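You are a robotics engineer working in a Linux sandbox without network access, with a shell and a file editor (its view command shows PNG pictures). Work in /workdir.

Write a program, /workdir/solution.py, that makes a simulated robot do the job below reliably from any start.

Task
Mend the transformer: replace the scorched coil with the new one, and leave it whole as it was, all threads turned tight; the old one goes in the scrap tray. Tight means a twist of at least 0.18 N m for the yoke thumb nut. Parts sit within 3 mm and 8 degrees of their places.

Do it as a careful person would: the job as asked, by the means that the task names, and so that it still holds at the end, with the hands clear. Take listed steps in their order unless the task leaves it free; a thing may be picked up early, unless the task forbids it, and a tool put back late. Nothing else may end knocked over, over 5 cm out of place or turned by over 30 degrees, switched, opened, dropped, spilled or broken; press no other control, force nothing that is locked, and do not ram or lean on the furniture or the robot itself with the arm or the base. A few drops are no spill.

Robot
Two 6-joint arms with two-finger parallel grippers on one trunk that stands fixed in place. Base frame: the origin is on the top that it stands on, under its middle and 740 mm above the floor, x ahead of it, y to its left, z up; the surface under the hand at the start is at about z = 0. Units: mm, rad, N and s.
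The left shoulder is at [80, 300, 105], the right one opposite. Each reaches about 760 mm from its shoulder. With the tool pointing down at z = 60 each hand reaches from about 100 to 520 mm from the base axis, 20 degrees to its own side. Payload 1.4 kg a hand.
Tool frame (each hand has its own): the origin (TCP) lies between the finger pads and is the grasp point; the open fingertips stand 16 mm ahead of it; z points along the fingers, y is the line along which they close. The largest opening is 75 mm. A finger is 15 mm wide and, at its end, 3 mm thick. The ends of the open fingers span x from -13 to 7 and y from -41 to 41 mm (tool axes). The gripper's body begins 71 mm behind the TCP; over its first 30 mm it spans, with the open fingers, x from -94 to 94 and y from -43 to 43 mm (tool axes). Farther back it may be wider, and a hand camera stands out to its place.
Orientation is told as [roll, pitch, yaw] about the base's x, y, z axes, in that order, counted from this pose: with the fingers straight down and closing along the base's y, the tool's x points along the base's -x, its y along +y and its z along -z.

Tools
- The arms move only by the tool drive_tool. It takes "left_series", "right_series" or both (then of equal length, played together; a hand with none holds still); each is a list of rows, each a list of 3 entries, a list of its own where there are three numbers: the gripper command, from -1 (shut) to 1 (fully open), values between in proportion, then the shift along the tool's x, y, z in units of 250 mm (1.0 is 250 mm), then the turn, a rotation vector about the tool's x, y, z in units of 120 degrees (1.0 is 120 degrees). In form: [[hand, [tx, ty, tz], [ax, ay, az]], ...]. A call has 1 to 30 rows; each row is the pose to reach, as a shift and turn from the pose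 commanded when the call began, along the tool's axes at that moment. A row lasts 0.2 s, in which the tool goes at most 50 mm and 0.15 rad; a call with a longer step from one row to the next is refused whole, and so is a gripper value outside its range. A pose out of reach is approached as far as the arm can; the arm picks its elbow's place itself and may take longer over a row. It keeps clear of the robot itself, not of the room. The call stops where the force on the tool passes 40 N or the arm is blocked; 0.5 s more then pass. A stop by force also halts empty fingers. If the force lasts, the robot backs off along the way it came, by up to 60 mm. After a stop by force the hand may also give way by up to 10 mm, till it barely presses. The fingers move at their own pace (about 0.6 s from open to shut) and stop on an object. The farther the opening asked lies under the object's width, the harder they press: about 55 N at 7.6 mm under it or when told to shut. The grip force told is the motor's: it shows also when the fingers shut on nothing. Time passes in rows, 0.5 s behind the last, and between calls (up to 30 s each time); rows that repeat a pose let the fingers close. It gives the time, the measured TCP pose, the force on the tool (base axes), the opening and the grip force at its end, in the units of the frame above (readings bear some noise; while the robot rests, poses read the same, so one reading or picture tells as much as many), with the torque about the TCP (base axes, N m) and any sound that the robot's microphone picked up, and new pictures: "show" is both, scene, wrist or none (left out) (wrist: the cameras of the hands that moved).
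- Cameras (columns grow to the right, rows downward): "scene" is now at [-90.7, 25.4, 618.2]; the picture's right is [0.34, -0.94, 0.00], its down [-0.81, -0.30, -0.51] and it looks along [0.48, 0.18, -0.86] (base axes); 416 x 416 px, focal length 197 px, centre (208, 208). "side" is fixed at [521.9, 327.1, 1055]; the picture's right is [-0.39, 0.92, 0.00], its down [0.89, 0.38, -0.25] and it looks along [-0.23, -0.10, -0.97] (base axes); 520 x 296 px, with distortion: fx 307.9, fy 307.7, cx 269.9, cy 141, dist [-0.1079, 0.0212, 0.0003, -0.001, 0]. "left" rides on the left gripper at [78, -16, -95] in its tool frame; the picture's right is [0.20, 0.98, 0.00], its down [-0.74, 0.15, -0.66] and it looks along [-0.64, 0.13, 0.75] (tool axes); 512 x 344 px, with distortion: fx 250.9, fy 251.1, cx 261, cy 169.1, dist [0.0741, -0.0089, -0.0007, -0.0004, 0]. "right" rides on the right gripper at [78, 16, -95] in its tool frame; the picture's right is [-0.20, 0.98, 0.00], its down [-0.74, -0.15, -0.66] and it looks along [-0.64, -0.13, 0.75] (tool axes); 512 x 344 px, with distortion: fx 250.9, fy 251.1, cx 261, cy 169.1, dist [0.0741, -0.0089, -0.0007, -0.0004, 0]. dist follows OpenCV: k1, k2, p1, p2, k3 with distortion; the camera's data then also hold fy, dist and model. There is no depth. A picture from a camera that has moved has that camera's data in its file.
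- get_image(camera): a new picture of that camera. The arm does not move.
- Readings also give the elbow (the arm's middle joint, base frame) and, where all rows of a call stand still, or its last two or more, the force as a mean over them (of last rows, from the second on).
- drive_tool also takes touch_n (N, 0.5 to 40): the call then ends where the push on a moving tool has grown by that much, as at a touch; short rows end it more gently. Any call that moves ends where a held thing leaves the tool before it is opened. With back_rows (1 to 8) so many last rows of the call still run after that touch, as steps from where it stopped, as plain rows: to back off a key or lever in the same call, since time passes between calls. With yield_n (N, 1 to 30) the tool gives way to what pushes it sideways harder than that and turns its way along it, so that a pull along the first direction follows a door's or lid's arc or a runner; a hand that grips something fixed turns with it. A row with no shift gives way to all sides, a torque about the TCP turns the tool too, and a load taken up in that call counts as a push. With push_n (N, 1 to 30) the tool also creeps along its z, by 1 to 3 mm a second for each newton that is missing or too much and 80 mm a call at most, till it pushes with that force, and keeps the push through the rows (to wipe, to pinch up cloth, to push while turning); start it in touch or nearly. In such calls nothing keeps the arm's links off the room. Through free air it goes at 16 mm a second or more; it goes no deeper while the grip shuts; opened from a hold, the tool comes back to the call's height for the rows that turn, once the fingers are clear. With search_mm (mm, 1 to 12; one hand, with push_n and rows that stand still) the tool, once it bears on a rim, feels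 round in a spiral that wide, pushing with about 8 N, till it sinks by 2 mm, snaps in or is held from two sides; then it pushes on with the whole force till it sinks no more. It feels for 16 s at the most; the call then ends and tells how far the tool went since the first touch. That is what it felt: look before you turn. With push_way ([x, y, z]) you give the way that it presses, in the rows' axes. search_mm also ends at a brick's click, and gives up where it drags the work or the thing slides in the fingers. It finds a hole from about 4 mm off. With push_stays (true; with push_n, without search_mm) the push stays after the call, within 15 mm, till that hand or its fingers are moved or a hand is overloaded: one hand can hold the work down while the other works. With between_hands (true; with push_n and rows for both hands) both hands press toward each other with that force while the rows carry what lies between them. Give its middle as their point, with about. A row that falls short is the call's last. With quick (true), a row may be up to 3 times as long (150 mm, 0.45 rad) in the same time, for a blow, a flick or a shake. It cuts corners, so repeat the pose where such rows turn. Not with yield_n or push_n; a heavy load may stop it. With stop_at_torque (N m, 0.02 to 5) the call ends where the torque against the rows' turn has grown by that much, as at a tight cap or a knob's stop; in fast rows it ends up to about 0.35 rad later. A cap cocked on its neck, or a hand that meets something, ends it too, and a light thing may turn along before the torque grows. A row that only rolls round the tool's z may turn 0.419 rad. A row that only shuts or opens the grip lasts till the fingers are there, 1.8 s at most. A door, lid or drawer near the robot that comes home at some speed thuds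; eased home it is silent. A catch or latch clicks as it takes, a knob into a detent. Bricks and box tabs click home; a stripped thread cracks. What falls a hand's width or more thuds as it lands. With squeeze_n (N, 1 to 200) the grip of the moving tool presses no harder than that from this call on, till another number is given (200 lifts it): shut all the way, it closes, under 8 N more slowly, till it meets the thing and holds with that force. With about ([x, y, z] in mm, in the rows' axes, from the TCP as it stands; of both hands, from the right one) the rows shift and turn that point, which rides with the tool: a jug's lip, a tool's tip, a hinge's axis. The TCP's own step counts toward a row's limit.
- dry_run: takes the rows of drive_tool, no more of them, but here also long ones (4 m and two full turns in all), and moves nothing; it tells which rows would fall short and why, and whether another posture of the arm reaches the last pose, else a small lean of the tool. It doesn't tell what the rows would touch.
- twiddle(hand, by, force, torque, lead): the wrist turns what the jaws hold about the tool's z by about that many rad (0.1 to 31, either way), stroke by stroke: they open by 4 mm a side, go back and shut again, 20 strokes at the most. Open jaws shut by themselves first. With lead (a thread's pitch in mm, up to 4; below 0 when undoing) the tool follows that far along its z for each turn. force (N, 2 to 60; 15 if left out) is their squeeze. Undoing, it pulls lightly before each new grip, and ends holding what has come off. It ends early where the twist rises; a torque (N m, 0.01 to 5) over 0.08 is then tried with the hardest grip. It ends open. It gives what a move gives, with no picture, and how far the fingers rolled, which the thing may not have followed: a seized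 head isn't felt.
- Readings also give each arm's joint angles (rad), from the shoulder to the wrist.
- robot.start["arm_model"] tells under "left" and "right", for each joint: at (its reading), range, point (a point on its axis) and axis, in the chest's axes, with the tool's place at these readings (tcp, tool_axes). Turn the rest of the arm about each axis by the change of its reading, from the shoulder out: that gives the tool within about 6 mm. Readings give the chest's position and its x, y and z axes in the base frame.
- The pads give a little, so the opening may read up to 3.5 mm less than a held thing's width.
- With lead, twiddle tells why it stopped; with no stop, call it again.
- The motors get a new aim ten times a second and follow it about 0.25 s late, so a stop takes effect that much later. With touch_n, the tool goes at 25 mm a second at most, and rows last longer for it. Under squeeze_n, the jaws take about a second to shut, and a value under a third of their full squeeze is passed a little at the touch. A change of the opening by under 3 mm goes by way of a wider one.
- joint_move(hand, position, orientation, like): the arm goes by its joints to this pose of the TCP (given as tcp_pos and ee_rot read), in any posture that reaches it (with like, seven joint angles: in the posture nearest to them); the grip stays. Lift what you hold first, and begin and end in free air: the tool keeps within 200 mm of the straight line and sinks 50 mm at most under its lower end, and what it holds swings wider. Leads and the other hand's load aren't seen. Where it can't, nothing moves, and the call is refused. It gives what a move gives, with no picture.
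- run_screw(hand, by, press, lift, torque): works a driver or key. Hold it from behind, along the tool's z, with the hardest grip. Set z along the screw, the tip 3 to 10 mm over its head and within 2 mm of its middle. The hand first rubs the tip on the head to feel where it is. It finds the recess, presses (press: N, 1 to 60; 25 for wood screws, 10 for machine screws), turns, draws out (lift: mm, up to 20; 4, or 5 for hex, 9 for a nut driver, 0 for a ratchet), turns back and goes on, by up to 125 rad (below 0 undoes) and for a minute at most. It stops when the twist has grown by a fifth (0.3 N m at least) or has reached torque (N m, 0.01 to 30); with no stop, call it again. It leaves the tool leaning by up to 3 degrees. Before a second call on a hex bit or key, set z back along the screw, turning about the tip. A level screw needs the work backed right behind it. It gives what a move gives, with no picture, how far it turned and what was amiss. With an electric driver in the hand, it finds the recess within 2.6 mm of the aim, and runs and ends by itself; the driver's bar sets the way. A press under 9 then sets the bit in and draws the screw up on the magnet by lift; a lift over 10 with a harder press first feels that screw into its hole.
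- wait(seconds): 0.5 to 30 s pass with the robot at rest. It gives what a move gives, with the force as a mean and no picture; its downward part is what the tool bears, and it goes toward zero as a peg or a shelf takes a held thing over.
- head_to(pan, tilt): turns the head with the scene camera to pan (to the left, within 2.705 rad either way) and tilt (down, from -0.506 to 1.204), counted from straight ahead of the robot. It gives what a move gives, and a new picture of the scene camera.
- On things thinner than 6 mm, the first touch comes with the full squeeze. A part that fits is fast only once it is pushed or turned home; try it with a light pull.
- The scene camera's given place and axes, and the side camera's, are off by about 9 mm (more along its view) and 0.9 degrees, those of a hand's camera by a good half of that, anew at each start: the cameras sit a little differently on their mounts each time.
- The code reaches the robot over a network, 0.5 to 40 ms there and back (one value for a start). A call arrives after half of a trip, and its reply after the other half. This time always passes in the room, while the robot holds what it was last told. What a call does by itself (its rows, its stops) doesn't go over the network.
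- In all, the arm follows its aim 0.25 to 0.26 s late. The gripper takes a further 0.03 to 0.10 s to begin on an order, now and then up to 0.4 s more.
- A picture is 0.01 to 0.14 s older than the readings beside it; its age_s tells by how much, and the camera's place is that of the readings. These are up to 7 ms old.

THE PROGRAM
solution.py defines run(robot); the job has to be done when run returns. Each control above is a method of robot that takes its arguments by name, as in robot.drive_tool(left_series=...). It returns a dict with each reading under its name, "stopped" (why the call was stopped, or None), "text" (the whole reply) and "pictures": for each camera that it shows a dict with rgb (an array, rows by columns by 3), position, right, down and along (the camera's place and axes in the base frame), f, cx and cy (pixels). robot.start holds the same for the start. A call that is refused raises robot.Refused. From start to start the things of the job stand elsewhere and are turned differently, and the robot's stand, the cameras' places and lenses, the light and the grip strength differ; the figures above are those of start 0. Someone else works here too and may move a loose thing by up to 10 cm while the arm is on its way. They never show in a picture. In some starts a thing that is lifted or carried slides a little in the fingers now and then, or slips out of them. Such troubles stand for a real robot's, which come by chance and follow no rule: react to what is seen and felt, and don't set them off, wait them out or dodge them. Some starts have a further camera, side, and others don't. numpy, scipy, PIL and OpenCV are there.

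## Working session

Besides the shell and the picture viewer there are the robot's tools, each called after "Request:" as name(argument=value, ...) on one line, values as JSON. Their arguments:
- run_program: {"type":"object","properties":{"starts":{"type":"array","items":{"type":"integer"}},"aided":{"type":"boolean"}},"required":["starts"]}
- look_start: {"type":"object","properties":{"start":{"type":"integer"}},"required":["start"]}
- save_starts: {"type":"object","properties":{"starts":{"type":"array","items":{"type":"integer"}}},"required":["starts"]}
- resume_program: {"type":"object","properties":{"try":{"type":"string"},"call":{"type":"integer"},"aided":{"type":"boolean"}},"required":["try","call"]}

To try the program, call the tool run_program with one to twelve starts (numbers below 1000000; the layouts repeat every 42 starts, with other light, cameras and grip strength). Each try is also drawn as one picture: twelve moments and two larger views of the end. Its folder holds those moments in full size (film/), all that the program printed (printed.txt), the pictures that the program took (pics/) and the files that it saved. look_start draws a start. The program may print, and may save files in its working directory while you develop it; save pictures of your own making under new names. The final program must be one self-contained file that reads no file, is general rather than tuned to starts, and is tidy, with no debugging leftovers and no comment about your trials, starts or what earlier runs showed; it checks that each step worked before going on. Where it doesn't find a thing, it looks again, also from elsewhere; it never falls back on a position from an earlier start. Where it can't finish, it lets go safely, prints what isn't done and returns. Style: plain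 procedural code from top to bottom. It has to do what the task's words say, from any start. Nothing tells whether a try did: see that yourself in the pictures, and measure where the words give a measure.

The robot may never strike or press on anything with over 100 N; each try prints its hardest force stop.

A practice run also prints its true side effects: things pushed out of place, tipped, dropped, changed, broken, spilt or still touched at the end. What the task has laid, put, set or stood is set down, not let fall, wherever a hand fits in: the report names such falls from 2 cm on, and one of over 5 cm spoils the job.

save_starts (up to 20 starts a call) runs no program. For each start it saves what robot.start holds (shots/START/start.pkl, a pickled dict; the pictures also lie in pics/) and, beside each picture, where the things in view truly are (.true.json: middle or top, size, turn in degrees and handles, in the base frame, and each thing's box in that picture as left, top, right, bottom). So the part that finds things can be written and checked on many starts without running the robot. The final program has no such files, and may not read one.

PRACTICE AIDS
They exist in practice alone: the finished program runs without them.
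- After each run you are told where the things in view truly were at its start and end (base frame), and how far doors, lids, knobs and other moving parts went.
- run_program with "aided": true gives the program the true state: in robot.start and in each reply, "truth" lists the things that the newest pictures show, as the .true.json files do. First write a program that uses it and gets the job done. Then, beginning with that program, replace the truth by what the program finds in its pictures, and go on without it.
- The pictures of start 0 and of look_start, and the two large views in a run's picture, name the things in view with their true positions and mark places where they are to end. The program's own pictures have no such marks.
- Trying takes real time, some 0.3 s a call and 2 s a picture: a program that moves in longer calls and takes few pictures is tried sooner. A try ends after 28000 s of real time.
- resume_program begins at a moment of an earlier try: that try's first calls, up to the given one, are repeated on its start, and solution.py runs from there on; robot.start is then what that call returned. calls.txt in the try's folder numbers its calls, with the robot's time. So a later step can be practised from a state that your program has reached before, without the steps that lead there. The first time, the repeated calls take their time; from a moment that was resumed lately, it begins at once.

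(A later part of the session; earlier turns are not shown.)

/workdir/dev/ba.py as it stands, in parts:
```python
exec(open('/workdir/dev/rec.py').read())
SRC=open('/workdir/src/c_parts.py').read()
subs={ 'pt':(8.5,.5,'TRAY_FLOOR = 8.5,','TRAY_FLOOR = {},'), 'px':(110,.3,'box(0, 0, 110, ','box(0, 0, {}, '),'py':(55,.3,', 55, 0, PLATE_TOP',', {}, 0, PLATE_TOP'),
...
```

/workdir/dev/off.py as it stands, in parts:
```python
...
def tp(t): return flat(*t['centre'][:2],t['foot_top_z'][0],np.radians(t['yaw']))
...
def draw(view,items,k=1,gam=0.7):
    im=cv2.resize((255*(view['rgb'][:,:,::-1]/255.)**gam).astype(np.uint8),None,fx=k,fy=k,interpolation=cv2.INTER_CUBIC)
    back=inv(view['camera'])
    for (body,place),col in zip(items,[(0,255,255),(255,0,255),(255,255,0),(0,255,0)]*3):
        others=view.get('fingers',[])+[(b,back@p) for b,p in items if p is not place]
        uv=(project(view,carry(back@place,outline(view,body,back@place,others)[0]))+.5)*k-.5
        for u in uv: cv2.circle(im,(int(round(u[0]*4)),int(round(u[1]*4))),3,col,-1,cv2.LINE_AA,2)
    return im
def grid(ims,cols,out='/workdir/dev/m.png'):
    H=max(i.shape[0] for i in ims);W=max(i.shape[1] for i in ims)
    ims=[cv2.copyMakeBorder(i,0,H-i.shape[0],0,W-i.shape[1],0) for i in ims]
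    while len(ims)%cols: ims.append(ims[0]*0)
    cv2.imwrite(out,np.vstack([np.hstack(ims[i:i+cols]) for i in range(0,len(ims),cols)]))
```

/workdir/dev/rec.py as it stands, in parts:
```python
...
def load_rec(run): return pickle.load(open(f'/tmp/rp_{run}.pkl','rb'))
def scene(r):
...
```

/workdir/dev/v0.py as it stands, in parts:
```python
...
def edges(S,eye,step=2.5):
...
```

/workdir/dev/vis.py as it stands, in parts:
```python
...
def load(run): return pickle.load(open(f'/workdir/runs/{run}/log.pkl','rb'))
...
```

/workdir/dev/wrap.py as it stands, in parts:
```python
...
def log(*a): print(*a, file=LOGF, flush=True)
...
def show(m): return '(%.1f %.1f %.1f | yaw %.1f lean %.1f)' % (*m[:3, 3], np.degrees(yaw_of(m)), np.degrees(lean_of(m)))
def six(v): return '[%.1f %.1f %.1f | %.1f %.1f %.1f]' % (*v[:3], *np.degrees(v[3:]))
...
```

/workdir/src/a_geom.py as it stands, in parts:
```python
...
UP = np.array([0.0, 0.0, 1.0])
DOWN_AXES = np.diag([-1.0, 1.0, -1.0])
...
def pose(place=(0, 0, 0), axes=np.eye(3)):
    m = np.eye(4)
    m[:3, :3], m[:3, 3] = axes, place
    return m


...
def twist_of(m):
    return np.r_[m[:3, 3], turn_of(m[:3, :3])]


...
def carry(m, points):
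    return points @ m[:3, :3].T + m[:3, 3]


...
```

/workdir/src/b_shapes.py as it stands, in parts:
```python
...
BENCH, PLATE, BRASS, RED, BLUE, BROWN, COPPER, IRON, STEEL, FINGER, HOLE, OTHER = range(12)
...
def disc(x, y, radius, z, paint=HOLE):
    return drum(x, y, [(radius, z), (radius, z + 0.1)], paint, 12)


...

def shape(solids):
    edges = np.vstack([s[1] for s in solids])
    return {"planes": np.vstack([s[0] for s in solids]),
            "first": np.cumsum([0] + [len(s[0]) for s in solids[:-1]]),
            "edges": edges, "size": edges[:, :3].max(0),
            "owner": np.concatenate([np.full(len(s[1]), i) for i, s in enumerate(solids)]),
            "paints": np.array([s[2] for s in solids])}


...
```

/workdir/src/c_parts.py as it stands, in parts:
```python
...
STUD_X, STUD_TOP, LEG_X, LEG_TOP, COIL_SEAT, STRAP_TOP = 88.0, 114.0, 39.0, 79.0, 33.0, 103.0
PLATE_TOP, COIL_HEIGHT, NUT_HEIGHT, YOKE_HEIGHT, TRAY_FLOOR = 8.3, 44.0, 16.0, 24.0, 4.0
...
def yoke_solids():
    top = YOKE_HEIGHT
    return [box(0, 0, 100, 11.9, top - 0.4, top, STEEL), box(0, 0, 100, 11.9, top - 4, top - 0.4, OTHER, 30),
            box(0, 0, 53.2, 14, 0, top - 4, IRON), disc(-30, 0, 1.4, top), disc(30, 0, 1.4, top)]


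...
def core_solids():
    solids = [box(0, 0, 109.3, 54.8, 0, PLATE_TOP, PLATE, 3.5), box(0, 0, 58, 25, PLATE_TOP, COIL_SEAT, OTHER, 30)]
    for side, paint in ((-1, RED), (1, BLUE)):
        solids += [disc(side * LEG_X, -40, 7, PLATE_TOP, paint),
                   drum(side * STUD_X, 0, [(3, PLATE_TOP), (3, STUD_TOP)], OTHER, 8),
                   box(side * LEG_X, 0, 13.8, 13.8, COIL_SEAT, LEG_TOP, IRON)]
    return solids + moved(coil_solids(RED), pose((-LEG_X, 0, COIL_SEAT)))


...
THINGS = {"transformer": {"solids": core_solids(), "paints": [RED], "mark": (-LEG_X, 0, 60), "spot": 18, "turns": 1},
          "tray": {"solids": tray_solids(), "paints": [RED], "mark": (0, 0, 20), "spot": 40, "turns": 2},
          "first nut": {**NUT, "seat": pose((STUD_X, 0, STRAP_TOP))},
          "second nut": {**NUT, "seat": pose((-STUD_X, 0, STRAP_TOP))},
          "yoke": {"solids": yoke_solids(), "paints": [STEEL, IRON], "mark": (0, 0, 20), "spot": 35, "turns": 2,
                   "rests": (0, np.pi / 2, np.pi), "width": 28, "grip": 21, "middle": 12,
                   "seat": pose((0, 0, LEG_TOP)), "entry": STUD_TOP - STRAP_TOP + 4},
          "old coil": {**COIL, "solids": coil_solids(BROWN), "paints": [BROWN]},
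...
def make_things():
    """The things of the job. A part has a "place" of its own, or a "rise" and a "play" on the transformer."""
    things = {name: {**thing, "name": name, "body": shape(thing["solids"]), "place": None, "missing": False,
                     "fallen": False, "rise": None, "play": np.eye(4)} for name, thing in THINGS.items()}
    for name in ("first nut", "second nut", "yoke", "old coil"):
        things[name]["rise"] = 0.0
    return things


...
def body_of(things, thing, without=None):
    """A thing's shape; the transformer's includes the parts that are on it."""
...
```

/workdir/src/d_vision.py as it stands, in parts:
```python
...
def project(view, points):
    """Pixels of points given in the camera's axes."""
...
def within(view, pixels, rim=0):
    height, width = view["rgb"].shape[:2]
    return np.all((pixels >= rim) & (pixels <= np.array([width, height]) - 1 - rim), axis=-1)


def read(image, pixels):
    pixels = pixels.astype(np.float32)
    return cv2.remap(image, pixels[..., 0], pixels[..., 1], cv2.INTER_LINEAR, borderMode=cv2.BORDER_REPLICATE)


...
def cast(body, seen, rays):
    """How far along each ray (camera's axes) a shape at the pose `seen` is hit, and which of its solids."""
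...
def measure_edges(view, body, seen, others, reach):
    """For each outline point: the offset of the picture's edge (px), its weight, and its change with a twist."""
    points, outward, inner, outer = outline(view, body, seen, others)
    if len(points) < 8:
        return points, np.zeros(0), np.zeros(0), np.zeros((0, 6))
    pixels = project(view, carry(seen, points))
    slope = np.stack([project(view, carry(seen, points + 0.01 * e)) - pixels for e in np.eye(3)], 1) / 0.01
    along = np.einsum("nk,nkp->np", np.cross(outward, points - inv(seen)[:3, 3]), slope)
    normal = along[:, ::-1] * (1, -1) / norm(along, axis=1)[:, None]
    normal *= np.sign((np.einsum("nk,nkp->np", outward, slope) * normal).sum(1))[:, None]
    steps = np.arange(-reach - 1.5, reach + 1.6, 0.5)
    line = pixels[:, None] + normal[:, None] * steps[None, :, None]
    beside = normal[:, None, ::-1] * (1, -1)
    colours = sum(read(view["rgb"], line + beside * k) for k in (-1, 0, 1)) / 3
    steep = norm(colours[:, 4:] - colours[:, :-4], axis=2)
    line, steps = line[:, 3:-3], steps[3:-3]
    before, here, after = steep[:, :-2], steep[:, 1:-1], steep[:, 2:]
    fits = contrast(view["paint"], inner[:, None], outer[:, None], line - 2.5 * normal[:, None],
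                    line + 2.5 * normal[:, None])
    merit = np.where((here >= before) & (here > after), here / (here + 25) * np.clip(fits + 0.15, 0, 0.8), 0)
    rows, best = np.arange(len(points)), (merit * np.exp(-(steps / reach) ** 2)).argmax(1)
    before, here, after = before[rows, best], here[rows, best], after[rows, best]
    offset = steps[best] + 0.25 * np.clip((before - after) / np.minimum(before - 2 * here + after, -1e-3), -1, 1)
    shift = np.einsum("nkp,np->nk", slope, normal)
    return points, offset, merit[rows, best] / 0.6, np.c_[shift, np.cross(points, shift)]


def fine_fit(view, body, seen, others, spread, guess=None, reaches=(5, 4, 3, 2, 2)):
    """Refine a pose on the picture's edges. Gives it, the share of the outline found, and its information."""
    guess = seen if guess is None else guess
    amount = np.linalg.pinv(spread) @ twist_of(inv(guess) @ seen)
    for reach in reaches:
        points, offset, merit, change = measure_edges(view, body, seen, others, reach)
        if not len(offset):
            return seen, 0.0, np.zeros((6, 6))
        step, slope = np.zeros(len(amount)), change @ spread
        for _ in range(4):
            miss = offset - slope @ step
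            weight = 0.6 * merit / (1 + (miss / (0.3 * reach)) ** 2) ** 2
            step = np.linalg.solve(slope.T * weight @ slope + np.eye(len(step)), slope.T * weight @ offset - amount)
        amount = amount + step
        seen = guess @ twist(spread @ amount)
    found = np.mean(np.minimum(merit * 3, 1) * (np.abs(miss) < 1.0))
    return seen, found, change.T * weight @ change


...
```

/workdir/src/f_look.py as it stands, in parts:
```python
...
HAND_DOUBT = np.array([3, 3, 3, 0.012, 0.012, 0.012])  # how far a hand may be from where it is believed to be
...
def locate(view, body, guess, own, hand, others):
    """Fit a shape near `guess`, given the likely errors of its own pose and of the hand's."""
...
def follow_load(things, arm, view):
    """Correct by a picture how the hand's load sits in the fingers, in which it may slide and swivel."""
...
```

View /workdir/dev/m.png

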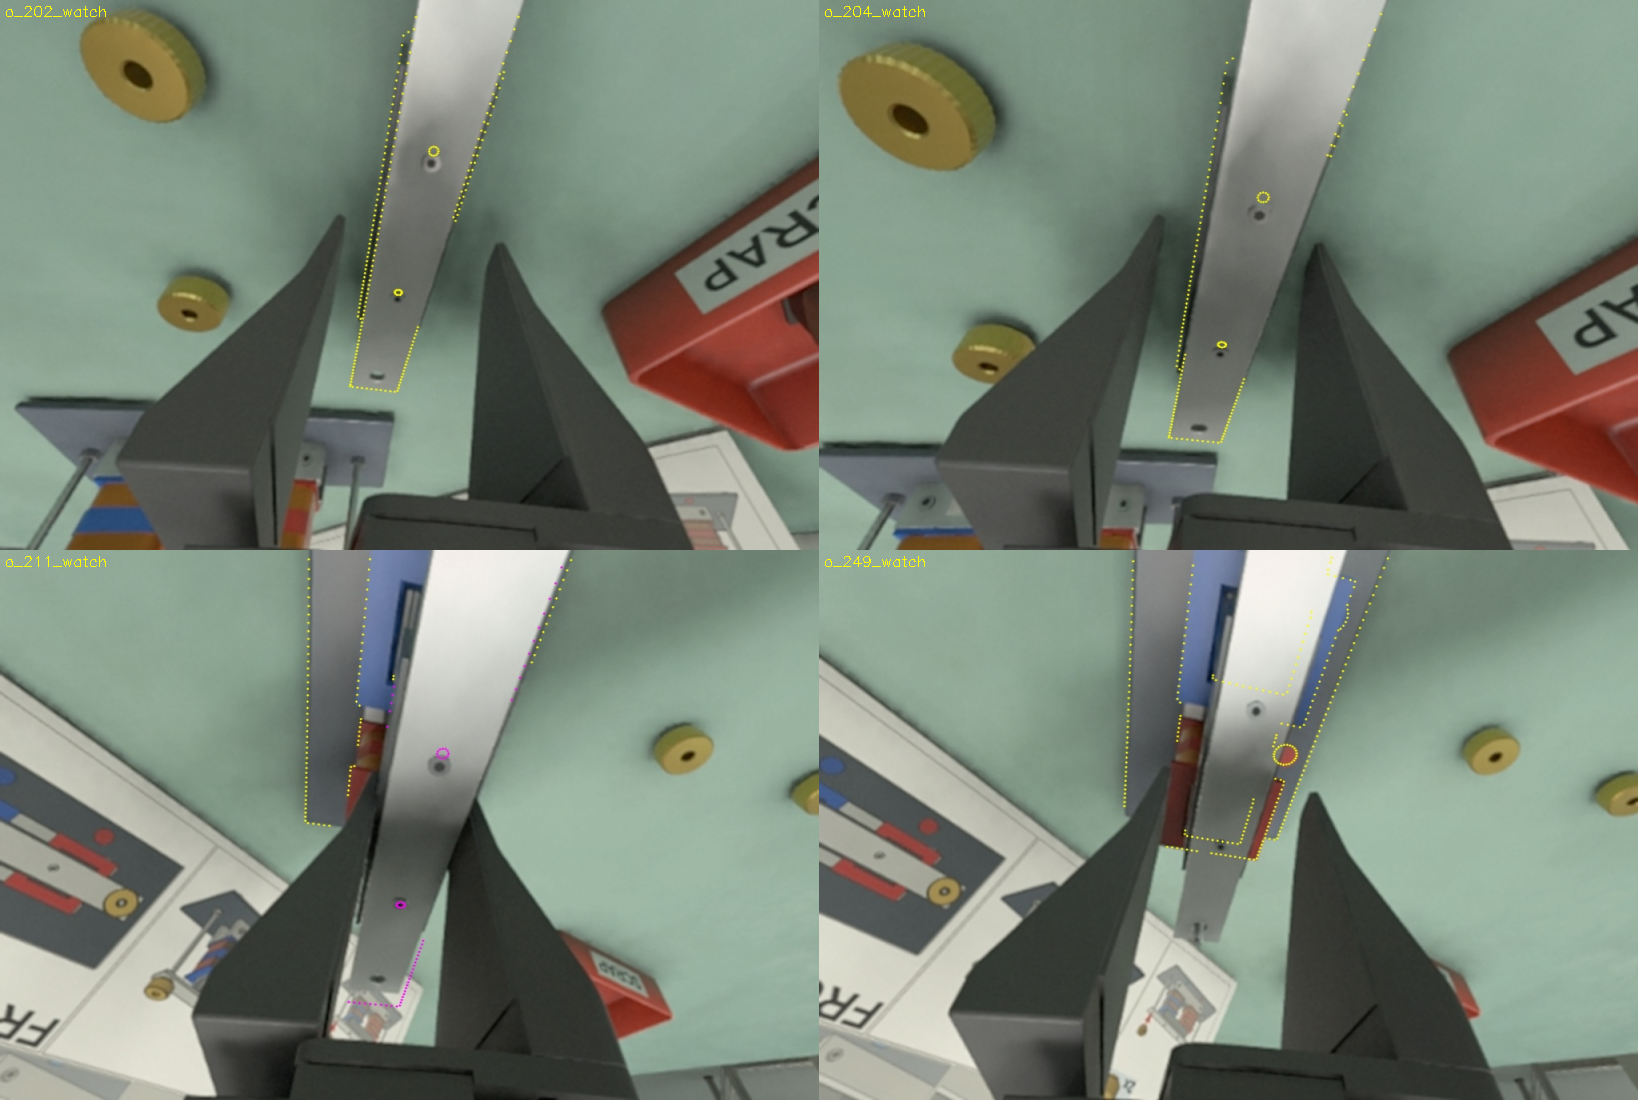

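```bash
cd /workdir && python3 - <<'E'
import pickle,cv2,numpy as np
L=pickle.load(open('runs/020_start7/log.pkl','rb'))
ims=[]
for n in (126,186,188,198,200,123):
    for e in L:
        if e['n']==n and e['r'].get('pictures'):
            im=list(e['r']['pictures'].values())[0]['rgb'][:,:,::-1]
            ims.append(cv2.resize(im,None,fx=1.5,fy=1.5,interpolation=cv2.INTER_CUBIC))
ims=ims[:4]
cv2.imwrite('dev/m.png',np.vstack([np.hstack(ims[:2]),np.hstack(ims[2:])]))
E
```

```text
(no output)
```

View /workdir/dev/m.png

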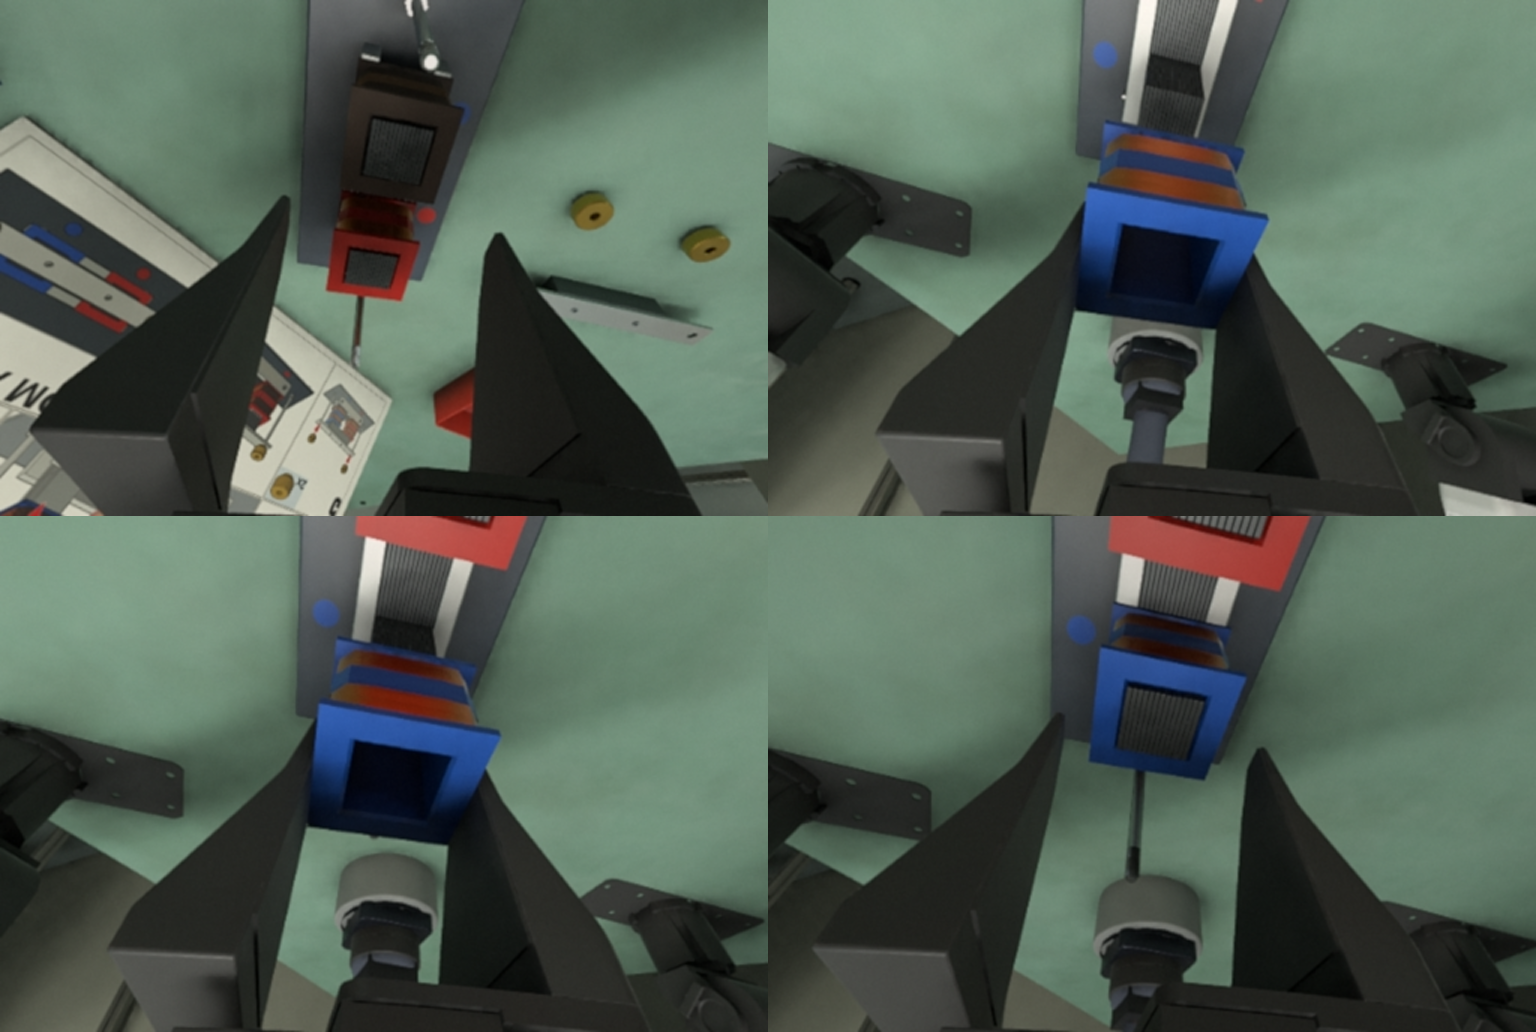

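```bash
cd /workdir && cat dev/replay.py dev/rec.py; ls runs/020_start7/*.py
```

```text
"""replay RUN: feeds the logged replies to that run's program; records every watch -> /tmp/rp_RUN.pkl"""
import sys,pickle,os,time,types
run=sys.argv[1]; L=pickle.load(open(f'/workdir/runs/{run}/log.pkl','rb'))
s=int(run.split('start')[1]); st=pickle.load(open(f'/workdir/shots/{s}/start.pkl','rb'))
os.makedirs('/tmp/rp',exist_ok=True); os.chdir('/tmp/rp')
G={'__name__':'sol'}; exec(compile(open(f'/workdir/runs/{run}/solution.py').read(),'sol','exec'),G)
class End(BaseException): pass
class R:
    start=st; Refused=KeyError; i=0
    def __getattr__(s,name):
        def call(**kw):
            if R.i>=len(L): raise End
            R.i+=1; return L[R.i-1]['r']
        return call
REC=[]; G['overlay']=lambda *a,**k:None; G['save']=lambda *a:None
w0=G['watch']
def watch(things,arm,thing,doubt=1.0):
    t=time.process_time(); v=w0(things,arm,thing,doubt); ld=arm['load']
    REC.append(dict(n=L[R.i-1]['n'],view={k:(x.astype('uint8') if k=='rgb' else x) for k,x in v.items() if k not in('paint','fingers')},mount=arm['mount'],name=thing['name'],
        rises={n:t_.get('rise') for n,t_ in things.items()},places={n:t_['place'] for n,t_ in things.items()},load=ld and (ld['thing']['name'],ld['in_hand']),truth=L[R.i-1]['r'].get('truth'),cpu=time.process_time()-t))
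    return v
G['watch']=watch
t=time.process_time()
try: G['main'](G['Spy'](R()))
except End: pass
print('cpu',time.process_time()-t,'watch cpu',sum(r['cpu'] for r in REC),len(REC))
pickle.dump(REC,open(f'/tmp/rp_{run}.pkl','wb'))
exec(open('/workdir/dev/off.py').read())
def load_rec(run): return pickle.load(open(f'/tmp/rp_{run}.pkl','rb'))
def scene(r):
    v=dict(r['view']); w=make_view(dict(rgb=v['rgb'],position=(0,0,0),right=(1,0,0),down=(0,1,0),along=(0,0,1),f=1,cx=0,cy=0)); v['paint'],v['rgb']=w['paint'],w['rgb']
    v['fingers']=[(fingers(round(v['gap']),1.5),inv(r['mount']))]
    th=make_things(); r['name']='transformer' if r['rises'].get(r['name']) is not None else r['name']
    for n in th:
        th[n]['place']=r['places'][n]
        if 'rise' in th[n]: th[n]['rise']=r['rises'][n]
    held=[(th[r['load'][0]]['body'],v['hand']@r['load'][1])] if r['load'] else []
    return v,th,held
runs/020_start7/solution.py
```

```bash
cd /workdir && python3 - <<'E'
s=open('dev/replay.py').read()
s=s.replace("load=ld and (ld['thing']['name'],ld['in_hand'])","plays={n:t_['play'] for n,t_ in things.items()},load=ld and (ld['thing']['name'],ld['in_hand'],ld['seized'])")
open('dev/replay.py','w').write(s)
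s=open('dev/rec.py').read()
s=s.replace("        if 'rise' in th[n]: th[n]['rise']=r['rises'][n]","        th[n]['rise']=r['rises'][n]; th[n]['play']=r['plays'][n]")
open('dev/rec.py','w').write(s)
E
(python3 dev/replay.py 020_start7 & python3 dev/replay.py 020_start3; wait) 2>&1 | tail
```

```text
cpu 120.555610509 watch cpu 60.80041285700004 77
cpu 134.83698961000002 watch cpu 70.66648242900015 93
```

```bash
cd /workdir && cat > dev/t_dots.py <<'E'
exec(open('/workdir/dev/rec.py').read())
ims=[]
for run in ('020_start3','020_start7'):
    for r in load_rec(run):
        if r['name'] in('transformer','first nut','second nut','yoke') and r['n'] in (16,18,20,108,110,112):
            v,th,held=scene(r)
            pl=th['transformer']['place']; seen=inv(v['camera'])@pl
            seen,found,_=fine_fit(v,body_of(th,th['transformer']),seen,v['fingers'],np.diag([3,3,3,.03,.03,.03]))
            g=np.stack(np.meshgrid(np.arange(-110,110,.2),np.arange(-16,16,.2),[103.]),-1)[:,:,0]
            p=read(v['rgb'],project(v,carry(seen,g)))
            p=np.uint8(p[:,:,::-1]).copy()
            for x in(-88,-30,30,88): cv2.circle(p,(int((x+110)*5),80),2,(0,0,255),-1)
            ims.append(p[20:140])
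cv2.imwrite('/workdir/dev/m.png',np.vstack(ims))
E
python3 dev/t_dots.py
```

```text
(no output)
```

View /workdir/dev/m.png

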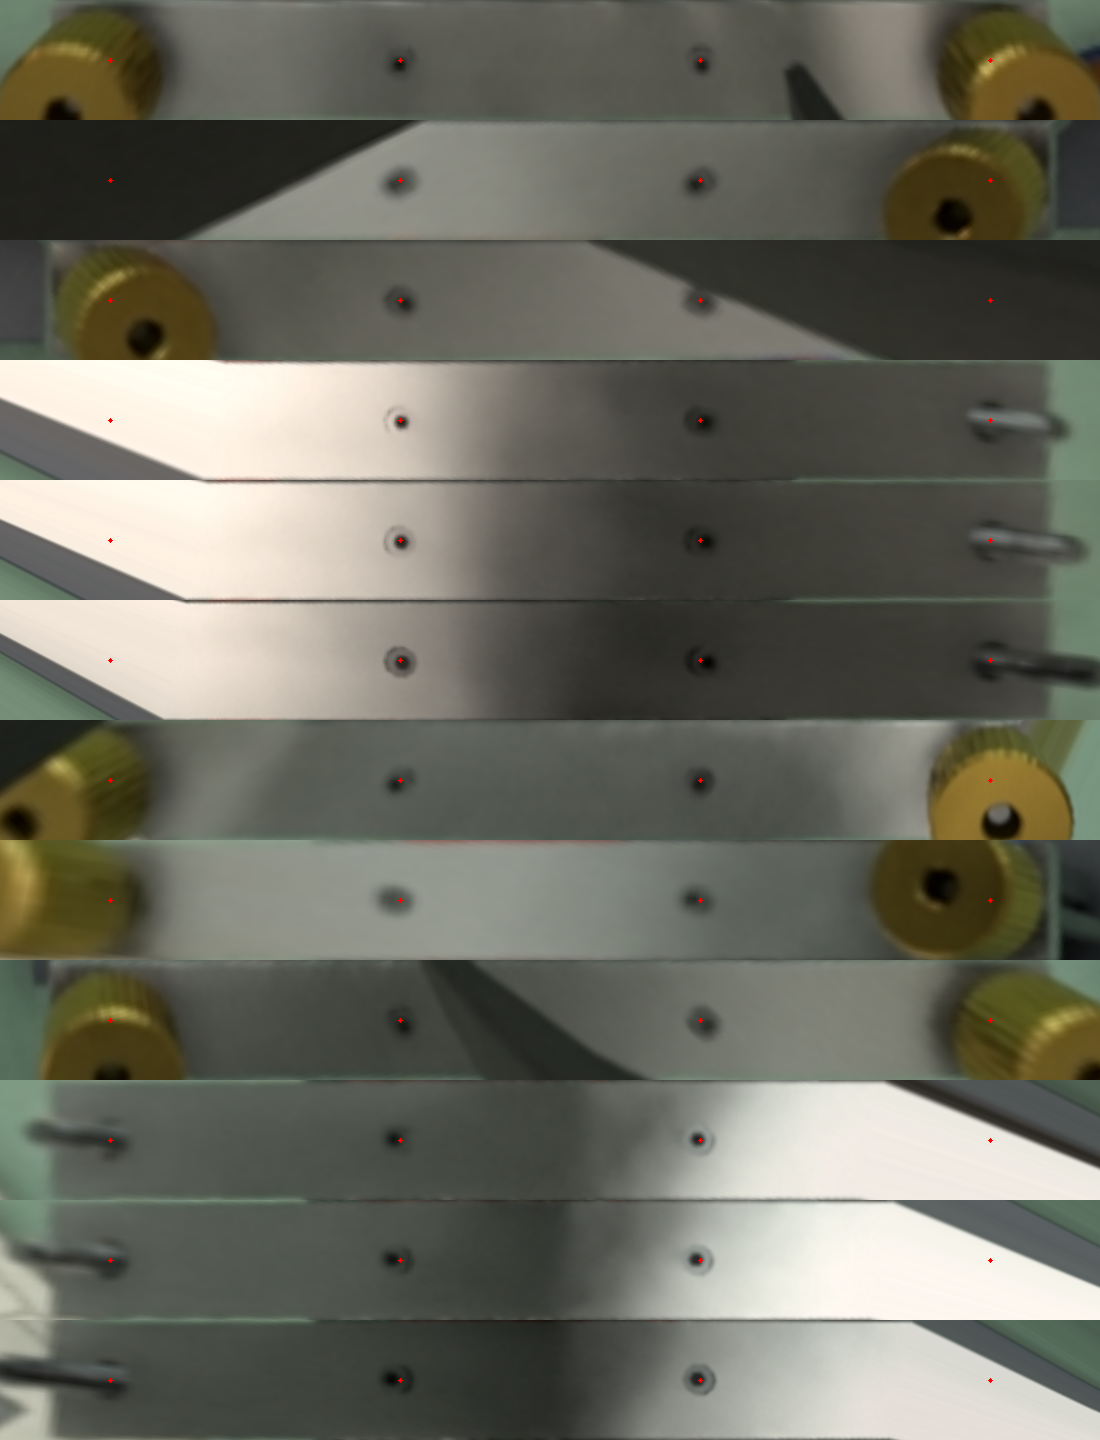

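```bash
cd /workdir && python3 - <<'E'
import re
s=open('src/b_shapes.py').read()
s=s.replace('def shape(solids):','def shape(solids, dots=()):').replace('''"edges": edges, "size"''','''"edges": edges, "dots": np.array(dots, float), "size"''')
open('src/b_shapes.py','w').write(s)
s=open('src/c_parts.py').read()
s=s.replace(", IRON), disc(-30, 0, 1.4, top), disc(30, 0, 1.4, top)]",", IRON)]")
s=s.replace('''"seat": pose((0, 0, LEG_TOP)), "entry"''','''"dots": [(x, 0, YOKE_HEIGHT + 1) for x in (-30, 30)],
                   "seat": pose((0, 0, LEG_TOP)), "entry"''')
s=s.replace('''    things = {name: {**thing, "name": name, "body": shape(thing["solids"]), "place": None, "missing": False,
                     "fallen": False, "rise": None, "play": np.eye(4)} for name, thing in THINGS.items()}''','''    things = {name: {**thing, "name": name, "body": shape(thing["solids"], thing.get("dots", ())), "place": None,
                     "missing": False, "fallen": False, "rise": None, "play": np.eye(4)}
              for name, thing in THINGS.items()}''')
open('src/c_parts.py','w').write(s)
s=open('src/d_vision.py').read()
s=s.replace('''def fine_fit(''','''def measure_dots(view, body, seen, others, reach):
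    """The same for the dark dots on a shape's top, which are sought along its x. Their offsets count in 6 px."""
    offset, merit, change = [], [], []
    window = np.mgrid[-2 * reach - 4:2 * reach + 4.1:0.25, -5:5.1:0.25, 0:1][..., 0].transpose(1, 2, 0)
    for dot in body["dots"]:
        ahead, pixels = carry(seen, dot), project(view, carry(seen, dot + window))
        hidden = any(cast(*other, ahead[None])[0] < 0.99 for other in others + [(body, seen)])
        if hidden or not within(view, pixels).all():
            continue
        patch = cv2.GaussianBlur(np.log(read(view["rgb"], pixels).mean(2) + 8), (0, 0), 4)
        xx, yy, xy = (cv2.Sobel(patch, -1, *order)[16:-16, 14:-14] for order in ((2, 0), (0, 2), (1, 1)))
        darkness = 4 * np.sqrt(np.maximum(xx * yy - xy ** 2, 0)) * (xx > 0)
        pixel = project(view, ahead)
        slope = np.array([project(view, carry(seen, dot + 0.01 * e)) - pixel for e in np.eye(3)]).T / 0.06
        offset += list((pixels[16:-16, 14:-14].reshape(-1, 2)[darkness.argmax()] - pixel) / 6)
        merit += [250 * (darkness.max() > 0.04)] * 2
        change += list(np.c_[slope, np.cross(dot, slope)])
        log('dot', dot[0], round(darkness.max(), 3), np.array(offset[-2:]) * 6) if DOTLOG else None
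    return np.array(offset), np.array(merit), np.reshape(change, (-1, 6))


DOTLOG = False


def fine_fit(''')
s=s.replace('''        points, offset, merit, change = measure_edges(view, body, seen, others, reach)
        if not len(offset):
            return seen, 0.0, np.zeros((6, 6))
''','''        edges = measure_edges(view, body, seen, others, reach)
        if not len(edges[0]):
            return seen, 0.0, np.zeros((6, 6))
        offset, merit, change = map(np.concatenate, zip(edges, measure_dots(view, body, seen, others, reach)))
''')
s=s.replace("return points, np.zeros(0), np.zeros(0), np.zeros((0, 6))","return np.zeros(0), np.zeros(0), np.zeros((0, 6))").replace("return points, offset, merit[rows","return offset, merit[rows")
open('src/d_vision.py','w').write(s)
E
cat > dev/t_dots2.py <<'E'
exec(open('/workdir/dev/rec.py').read())
def log(*a): print('      ',*a)
ims=[]
for run in sys.argv[1:]:
    last=None
    for r in load_rec(run):
        if r['load'] and r['load'][0]=='yoke':
            v,th,held=scene(r); arm=dict(mount=r['mount'],load=dict(thing=th['yoke'],seized=r['load'][2],in_hand=r['load'][2] if last is None else last))
            DOTLOG=r['n'] in(209,181)
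            follow_load(th,arm,v); last=arm['load']['in_hand']
            ty=[t for t in r['truth'] if t['name']=='core yoke'][0]; tc=[t for t in r['truth'] if t['name']=='transformer core'][0]
            true=carry(inv(tp(tc)),np.array(ty['centre']))
            on=inv(th['transformer']['place'])@v['hand']@last
            print(r['n'],'seen',carry(on,UP*12),'true',true,'err',carry(on,UP*12)-true, six(twist_of(on)))
            ims.append(draw(v,[(th['yoke']['body'],v['hand']@last)]))
grid(ims[::3][:9],3)
E
python3 dev/t_dots2.py 020_start3 020_start7
```

```text
       dot -30.0 0.305 [-0.91  2.99]
       dot 30.0 0.378 [0.24 2.06]
       dot -30.0 0.304 [0. 0.]
       dot 30.0 0.379 [-0.08  0.28]
       dot -30.0 0.304 [0.55 0.1 ]
       dot 30.0 0.379 [0.33 0.33]
       dot -30.0 0.305 [0. 0.]
       dot 30.0 0.383 [-0.16  0.55]
       dot -30.0 0.304 [0. 0.]
       dot 30.0 0.381 [0.42 0.05]
         load 0.98 slid [-0.6 -0.0 1.1 | -0.0 -1.3 0.1]
181 seen [  4.87  -0.47 138.76] true [  4.16  -0.81 140.  ] err [ 0.7   0.34 -1.24] [5.1 -0.8 126.8 | -1.6 -1.3 0.0]
         load 0.9 slid [-0.1 -0.1 0.4 | -0.2 -0.5 0.0]
183 seen [  2.66  -1.08 114.23] true [  3.34  -1.37 114.  ] err [-0.68  0.29  0.23] [2.8 -1.3 102.2 | -1.1 -0.5 0.0]
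         load 0.96 slid [-0.1 -0.1 0.5 | -0.1 -0.6 -0.0]
185 seen [  1.21  -1.25 110.35] true [  1.12  -1.66 110.  ] err [0.09 0.41 0.35] [1.2 -1.4 98.4 | -0.7 -0.2 0.0]
         load 0.92 slid [-0.3 0.0 0.8 | 0.1 -0.9 -0.0]
187 seen [ 0.56 -0.93 97.64] true [ 0.56 -0.83 98.  ] err [-0.   -0.1  -0.36] [0.6 -1.1 85.6 | -0.6 -0.4 -0.2]
         load 0.89 slid [-0.6 -0.1 1.1 | -0.1 -1.8 0.1]
189 seen [ 1.13 -0.95 90.86] true [ 0.56 -0.83 91.  ] err [ 0.57 -0.12 -0.14] [1.4 -1.0 78.9 | -0.1 -1.4 -0.3]
       dot -30.0 0.302 [ 1.5  -6.95]
       dot 30.0 0.242 [-2.2   5.41]
       dot -30.0 0.323 [-0.89 -0.11]
       dot 30.0 0.243 [0.34 1.12]
       dot -30.0 0.323 [-0.81 -0.37]
       dot 30.0 0.242 [0.61 0.1 ]
       dot -30.0 0.323 [0. 0.]
       dot 30.0 0.243 [0.47 0.61]
       dot -30.0 0.321 [-0.44 -0.05]
       dot 30.0 0.241 [0.47 0.61]
         load 0.28 slid [-1.4 -0.4 -4.6 | -0.1 3.3 -0.2]
209 seen [ -4.57  -0.05 140.34] true [ -8.21  -0.72 142.  ] err [ 3.65  0.68 -1.66] [-4.8 -0.3 128.3 | -1.0 1.0 -0.0]
         load 0.66 slid [-1.5 -0.4 -4.5 | 0.1 3.3 -0.3]
211 seen [ -1.61   0.69 117.15] true [ -4.11  -0.36 114.  ] err [2.5  1.05 3.15] [-0.8 0.6 105.2 | -0.5 -3.9 -0.1]
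         load 0.68 slid [-1.3 -0.5 -4.5 | -0.1 3.3 -0.3]
213 seen [ -1.25   0.47 113.62] true [ -4.11  -0.36 109.  ] err [2.85 0.83 4.62] [-0.4 0.4 101.6 | -0.5 -4.3 0.1]
         load 0.55 slid [-1.6 -0.4 -4.3 | -0.1 2.6 -0.1]
215 seen [ -1.96   1.12 110.7 ] true [ -4.94   0.78 106.  ] err [2.98 0.34 4.7 ] [-1.6 1.1 98.7 | 0.1 -1.8 0.4]
         load 0.51 slid [-1.2 -0.5 -4.6 | 0.1 3.0 -0.3]
217 seen [ -0.95   1.91 111.37] true [ -4.78   1.77 106.  ] err [3.84 0.14 5.37] [-0.4 2.0 99.4 | 0.3 -2.6 0.6]
         load 0.53 slid [-1.4 -0.5 -4.4 | -0.1 2.3 -0.1]
219 seen [ -2.87   0.91 111.1 ] true [ -6.08  -0.05 106.  ] err [3.21 0.96 5.1 ] [-2.4 1.0 99.1 | 0.2 -2.0 0.3]
         load 0.49 slid [-1.5 -0.4 -4.3 | -0.1 2.6 -0.2]
221 seen [ -2.57   0.42 110.94] true [ -6.08  -0.05 106.  ] err [3.51 0.47 4.94] [-2.1 0.4 98.9 | 0.1 -2.2 0.4]
         load 0.57 slid [-1.3 -0.5 -4.6 | -0.1 2.5 -0.1]
223 seen [ -2.68   0.01 111.21] true [ -6.24  -1.04 106.  ] err [3.56 1.04 5.21] [-2.2 0.1 99.2 | 0.3 -2.3 0.1]
         load 0.68 slid [-2.5 -0.3 -3.2 | 0.1 1.6 -0.2]
226 seen [ -2.41   0.55 116.12] true [ -4.11  -0.36 114.  ] err [1.7  0.91 2.12] [-2.1 0.5 104.1 | -0.3 -1.3 0.2]
         load 0.48 slid [-1.3 -0.4 -4.5 | -0.0 2.7 -0.1]
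228 seen [ -0.65   0.73 113.53] true [ -4.11  -0.36 109.  ] err [3.46 1.1  4.53] [-0.1 0.6 101.5 | -0.5 -2.4 0.2]
         load 0.49 slid [-1.4 -0.5 -4.5 | -0.1 2.7 -0.2]
230 seen [  0.53   0.72 110.72] true [ -2.96   0.47 106.  ] err [3.5  0.25 4.72] [1.0 0.7 98.7 | -0.0 -2.2 0.3]
         load 0.57 slid [-1.3 -0.5 -4.5 | -0.0 2.6 -0.2]
232 seen [  2.58  -0.43 105.04] true [ -1.14  -0.83 100.  ] err [3.72 0.4  5.04] [3.2 -0.5 93.1 | -0.4 -2.9 0.0]
         load 0.36 slid [-1.4 -0.5 -4.4 | -0.0 2.7 -0.2]
235 seen [ -1.18   1.15 121.91] true [ -4.94   0.78 117.  ] err [3.76 0.37 4.91] [-0.6 1.2 109.9 | 0.1 -2.7 0.3]
         load 0.5 slid [-1.2 -0.4 -4.6 | 0.0 2.8 -0.1]
237 seen [ -0.77   0.47 116.24] true [ -4.11  -0.36 111.  ] err [3.33 0.83 5.24] [-0.2 0.4 104.3 | -0.1 -2.7 0.6]
         load 0.5 slid [-1.4 -0.5 -4.4 | -0.1 2.3 -0.2]
239 seen [ -0.51   0.03 110.96] true [ -4.11  -0.36 106.  ] err [3.59 0.4  4.96] [-0.0 0.1 99.0 | 0.4 -2.3 0.8]
         load 0.57 slid [-1.3 -0.5 -4.6 | -0.0 2.5 -0.2]
241 seen [ -0.29  -0.26 111.29] true [ -4.11  -0.36 106.  ] err [3.82 0.11 5.29] [0.2 -0.2 99.3 | 0.4 -2.5 0.4]
         load 0.61 slid [-1.2 -0.4 -4.7 | 0.0 2.6 -0.2]
243 seen [  2.49  -0.05 106.17] true [ -1.14  -0.83 101.  ] err [3.64 0.78 5.17] [3.1 -0.0 94.2 | -0.0 -3.0 0.3]
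         load 0.58 slid [-1.2 -0.5 -4.6 | -0.0 1.6 -0.1]
245 seen [ 1.82  0.12 95.55] true [-1.14 -0.83 92.  ] err [2.96 0.95 3.55] [2.3 0.1 83.6 | -0.2 -2.1 0.4]
```

```bash
cd /workdir && cat > dev/t_dots3.py <<'E'
exec(open('/workdir/dev/rec.py').read())
def log(*a): print('      ',*a)
ims=[]
for r in load_rec('020_start7'):
    if r['n'] in(204,211):
        v,th,held=scene(r)
        if r['load']:
            arm=dict(mount=r['mount'],load=dict(thing=th['yoke'],seized=r['load'][2],in_hand=r['load'][2]))
            print(six(twist_of(r['load'][2]@pose(axes=DOWN_AXES))))
            follow_load(th,arm,v); pl=v['hand']@arm['load']['in_hand']
        else:
            pl,found,_=locate(v,th['yoke']['body'],th['yoke']['place'],(1,1,0,0,0,.005),HAND_DOUBT,[]); print(found,show(pl),show(th['yoke']['place']))
        im=draw(v,[(th['yoke']['body'],pl)],3)
        for d in th['yoke']['body']['dots']:
            u=(project(v,carry(inv(v['camera'])@pl,d))+.5)*3-.5; cv2.circle(im,tuple(int(x) for x in u),3,(0,0,255),-1)
        ims.append(im[:950,550:1200])
grid(ims,2)
E
python3 dev/t_dots3.py
```

```text
0.6579541590596948 (344.8 338.4 -2.4 | yaw 95.9 lean 0.2) (344.1 343.3 -2.0 | yaw 95.9 lean 0.0)
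[-0.3 0.0 20.6 | 0.0 0.0 180.0]
         load 0.67 slid [-1.5 -0.4 -4.5 | 0.1 3.4 -0.4]
```

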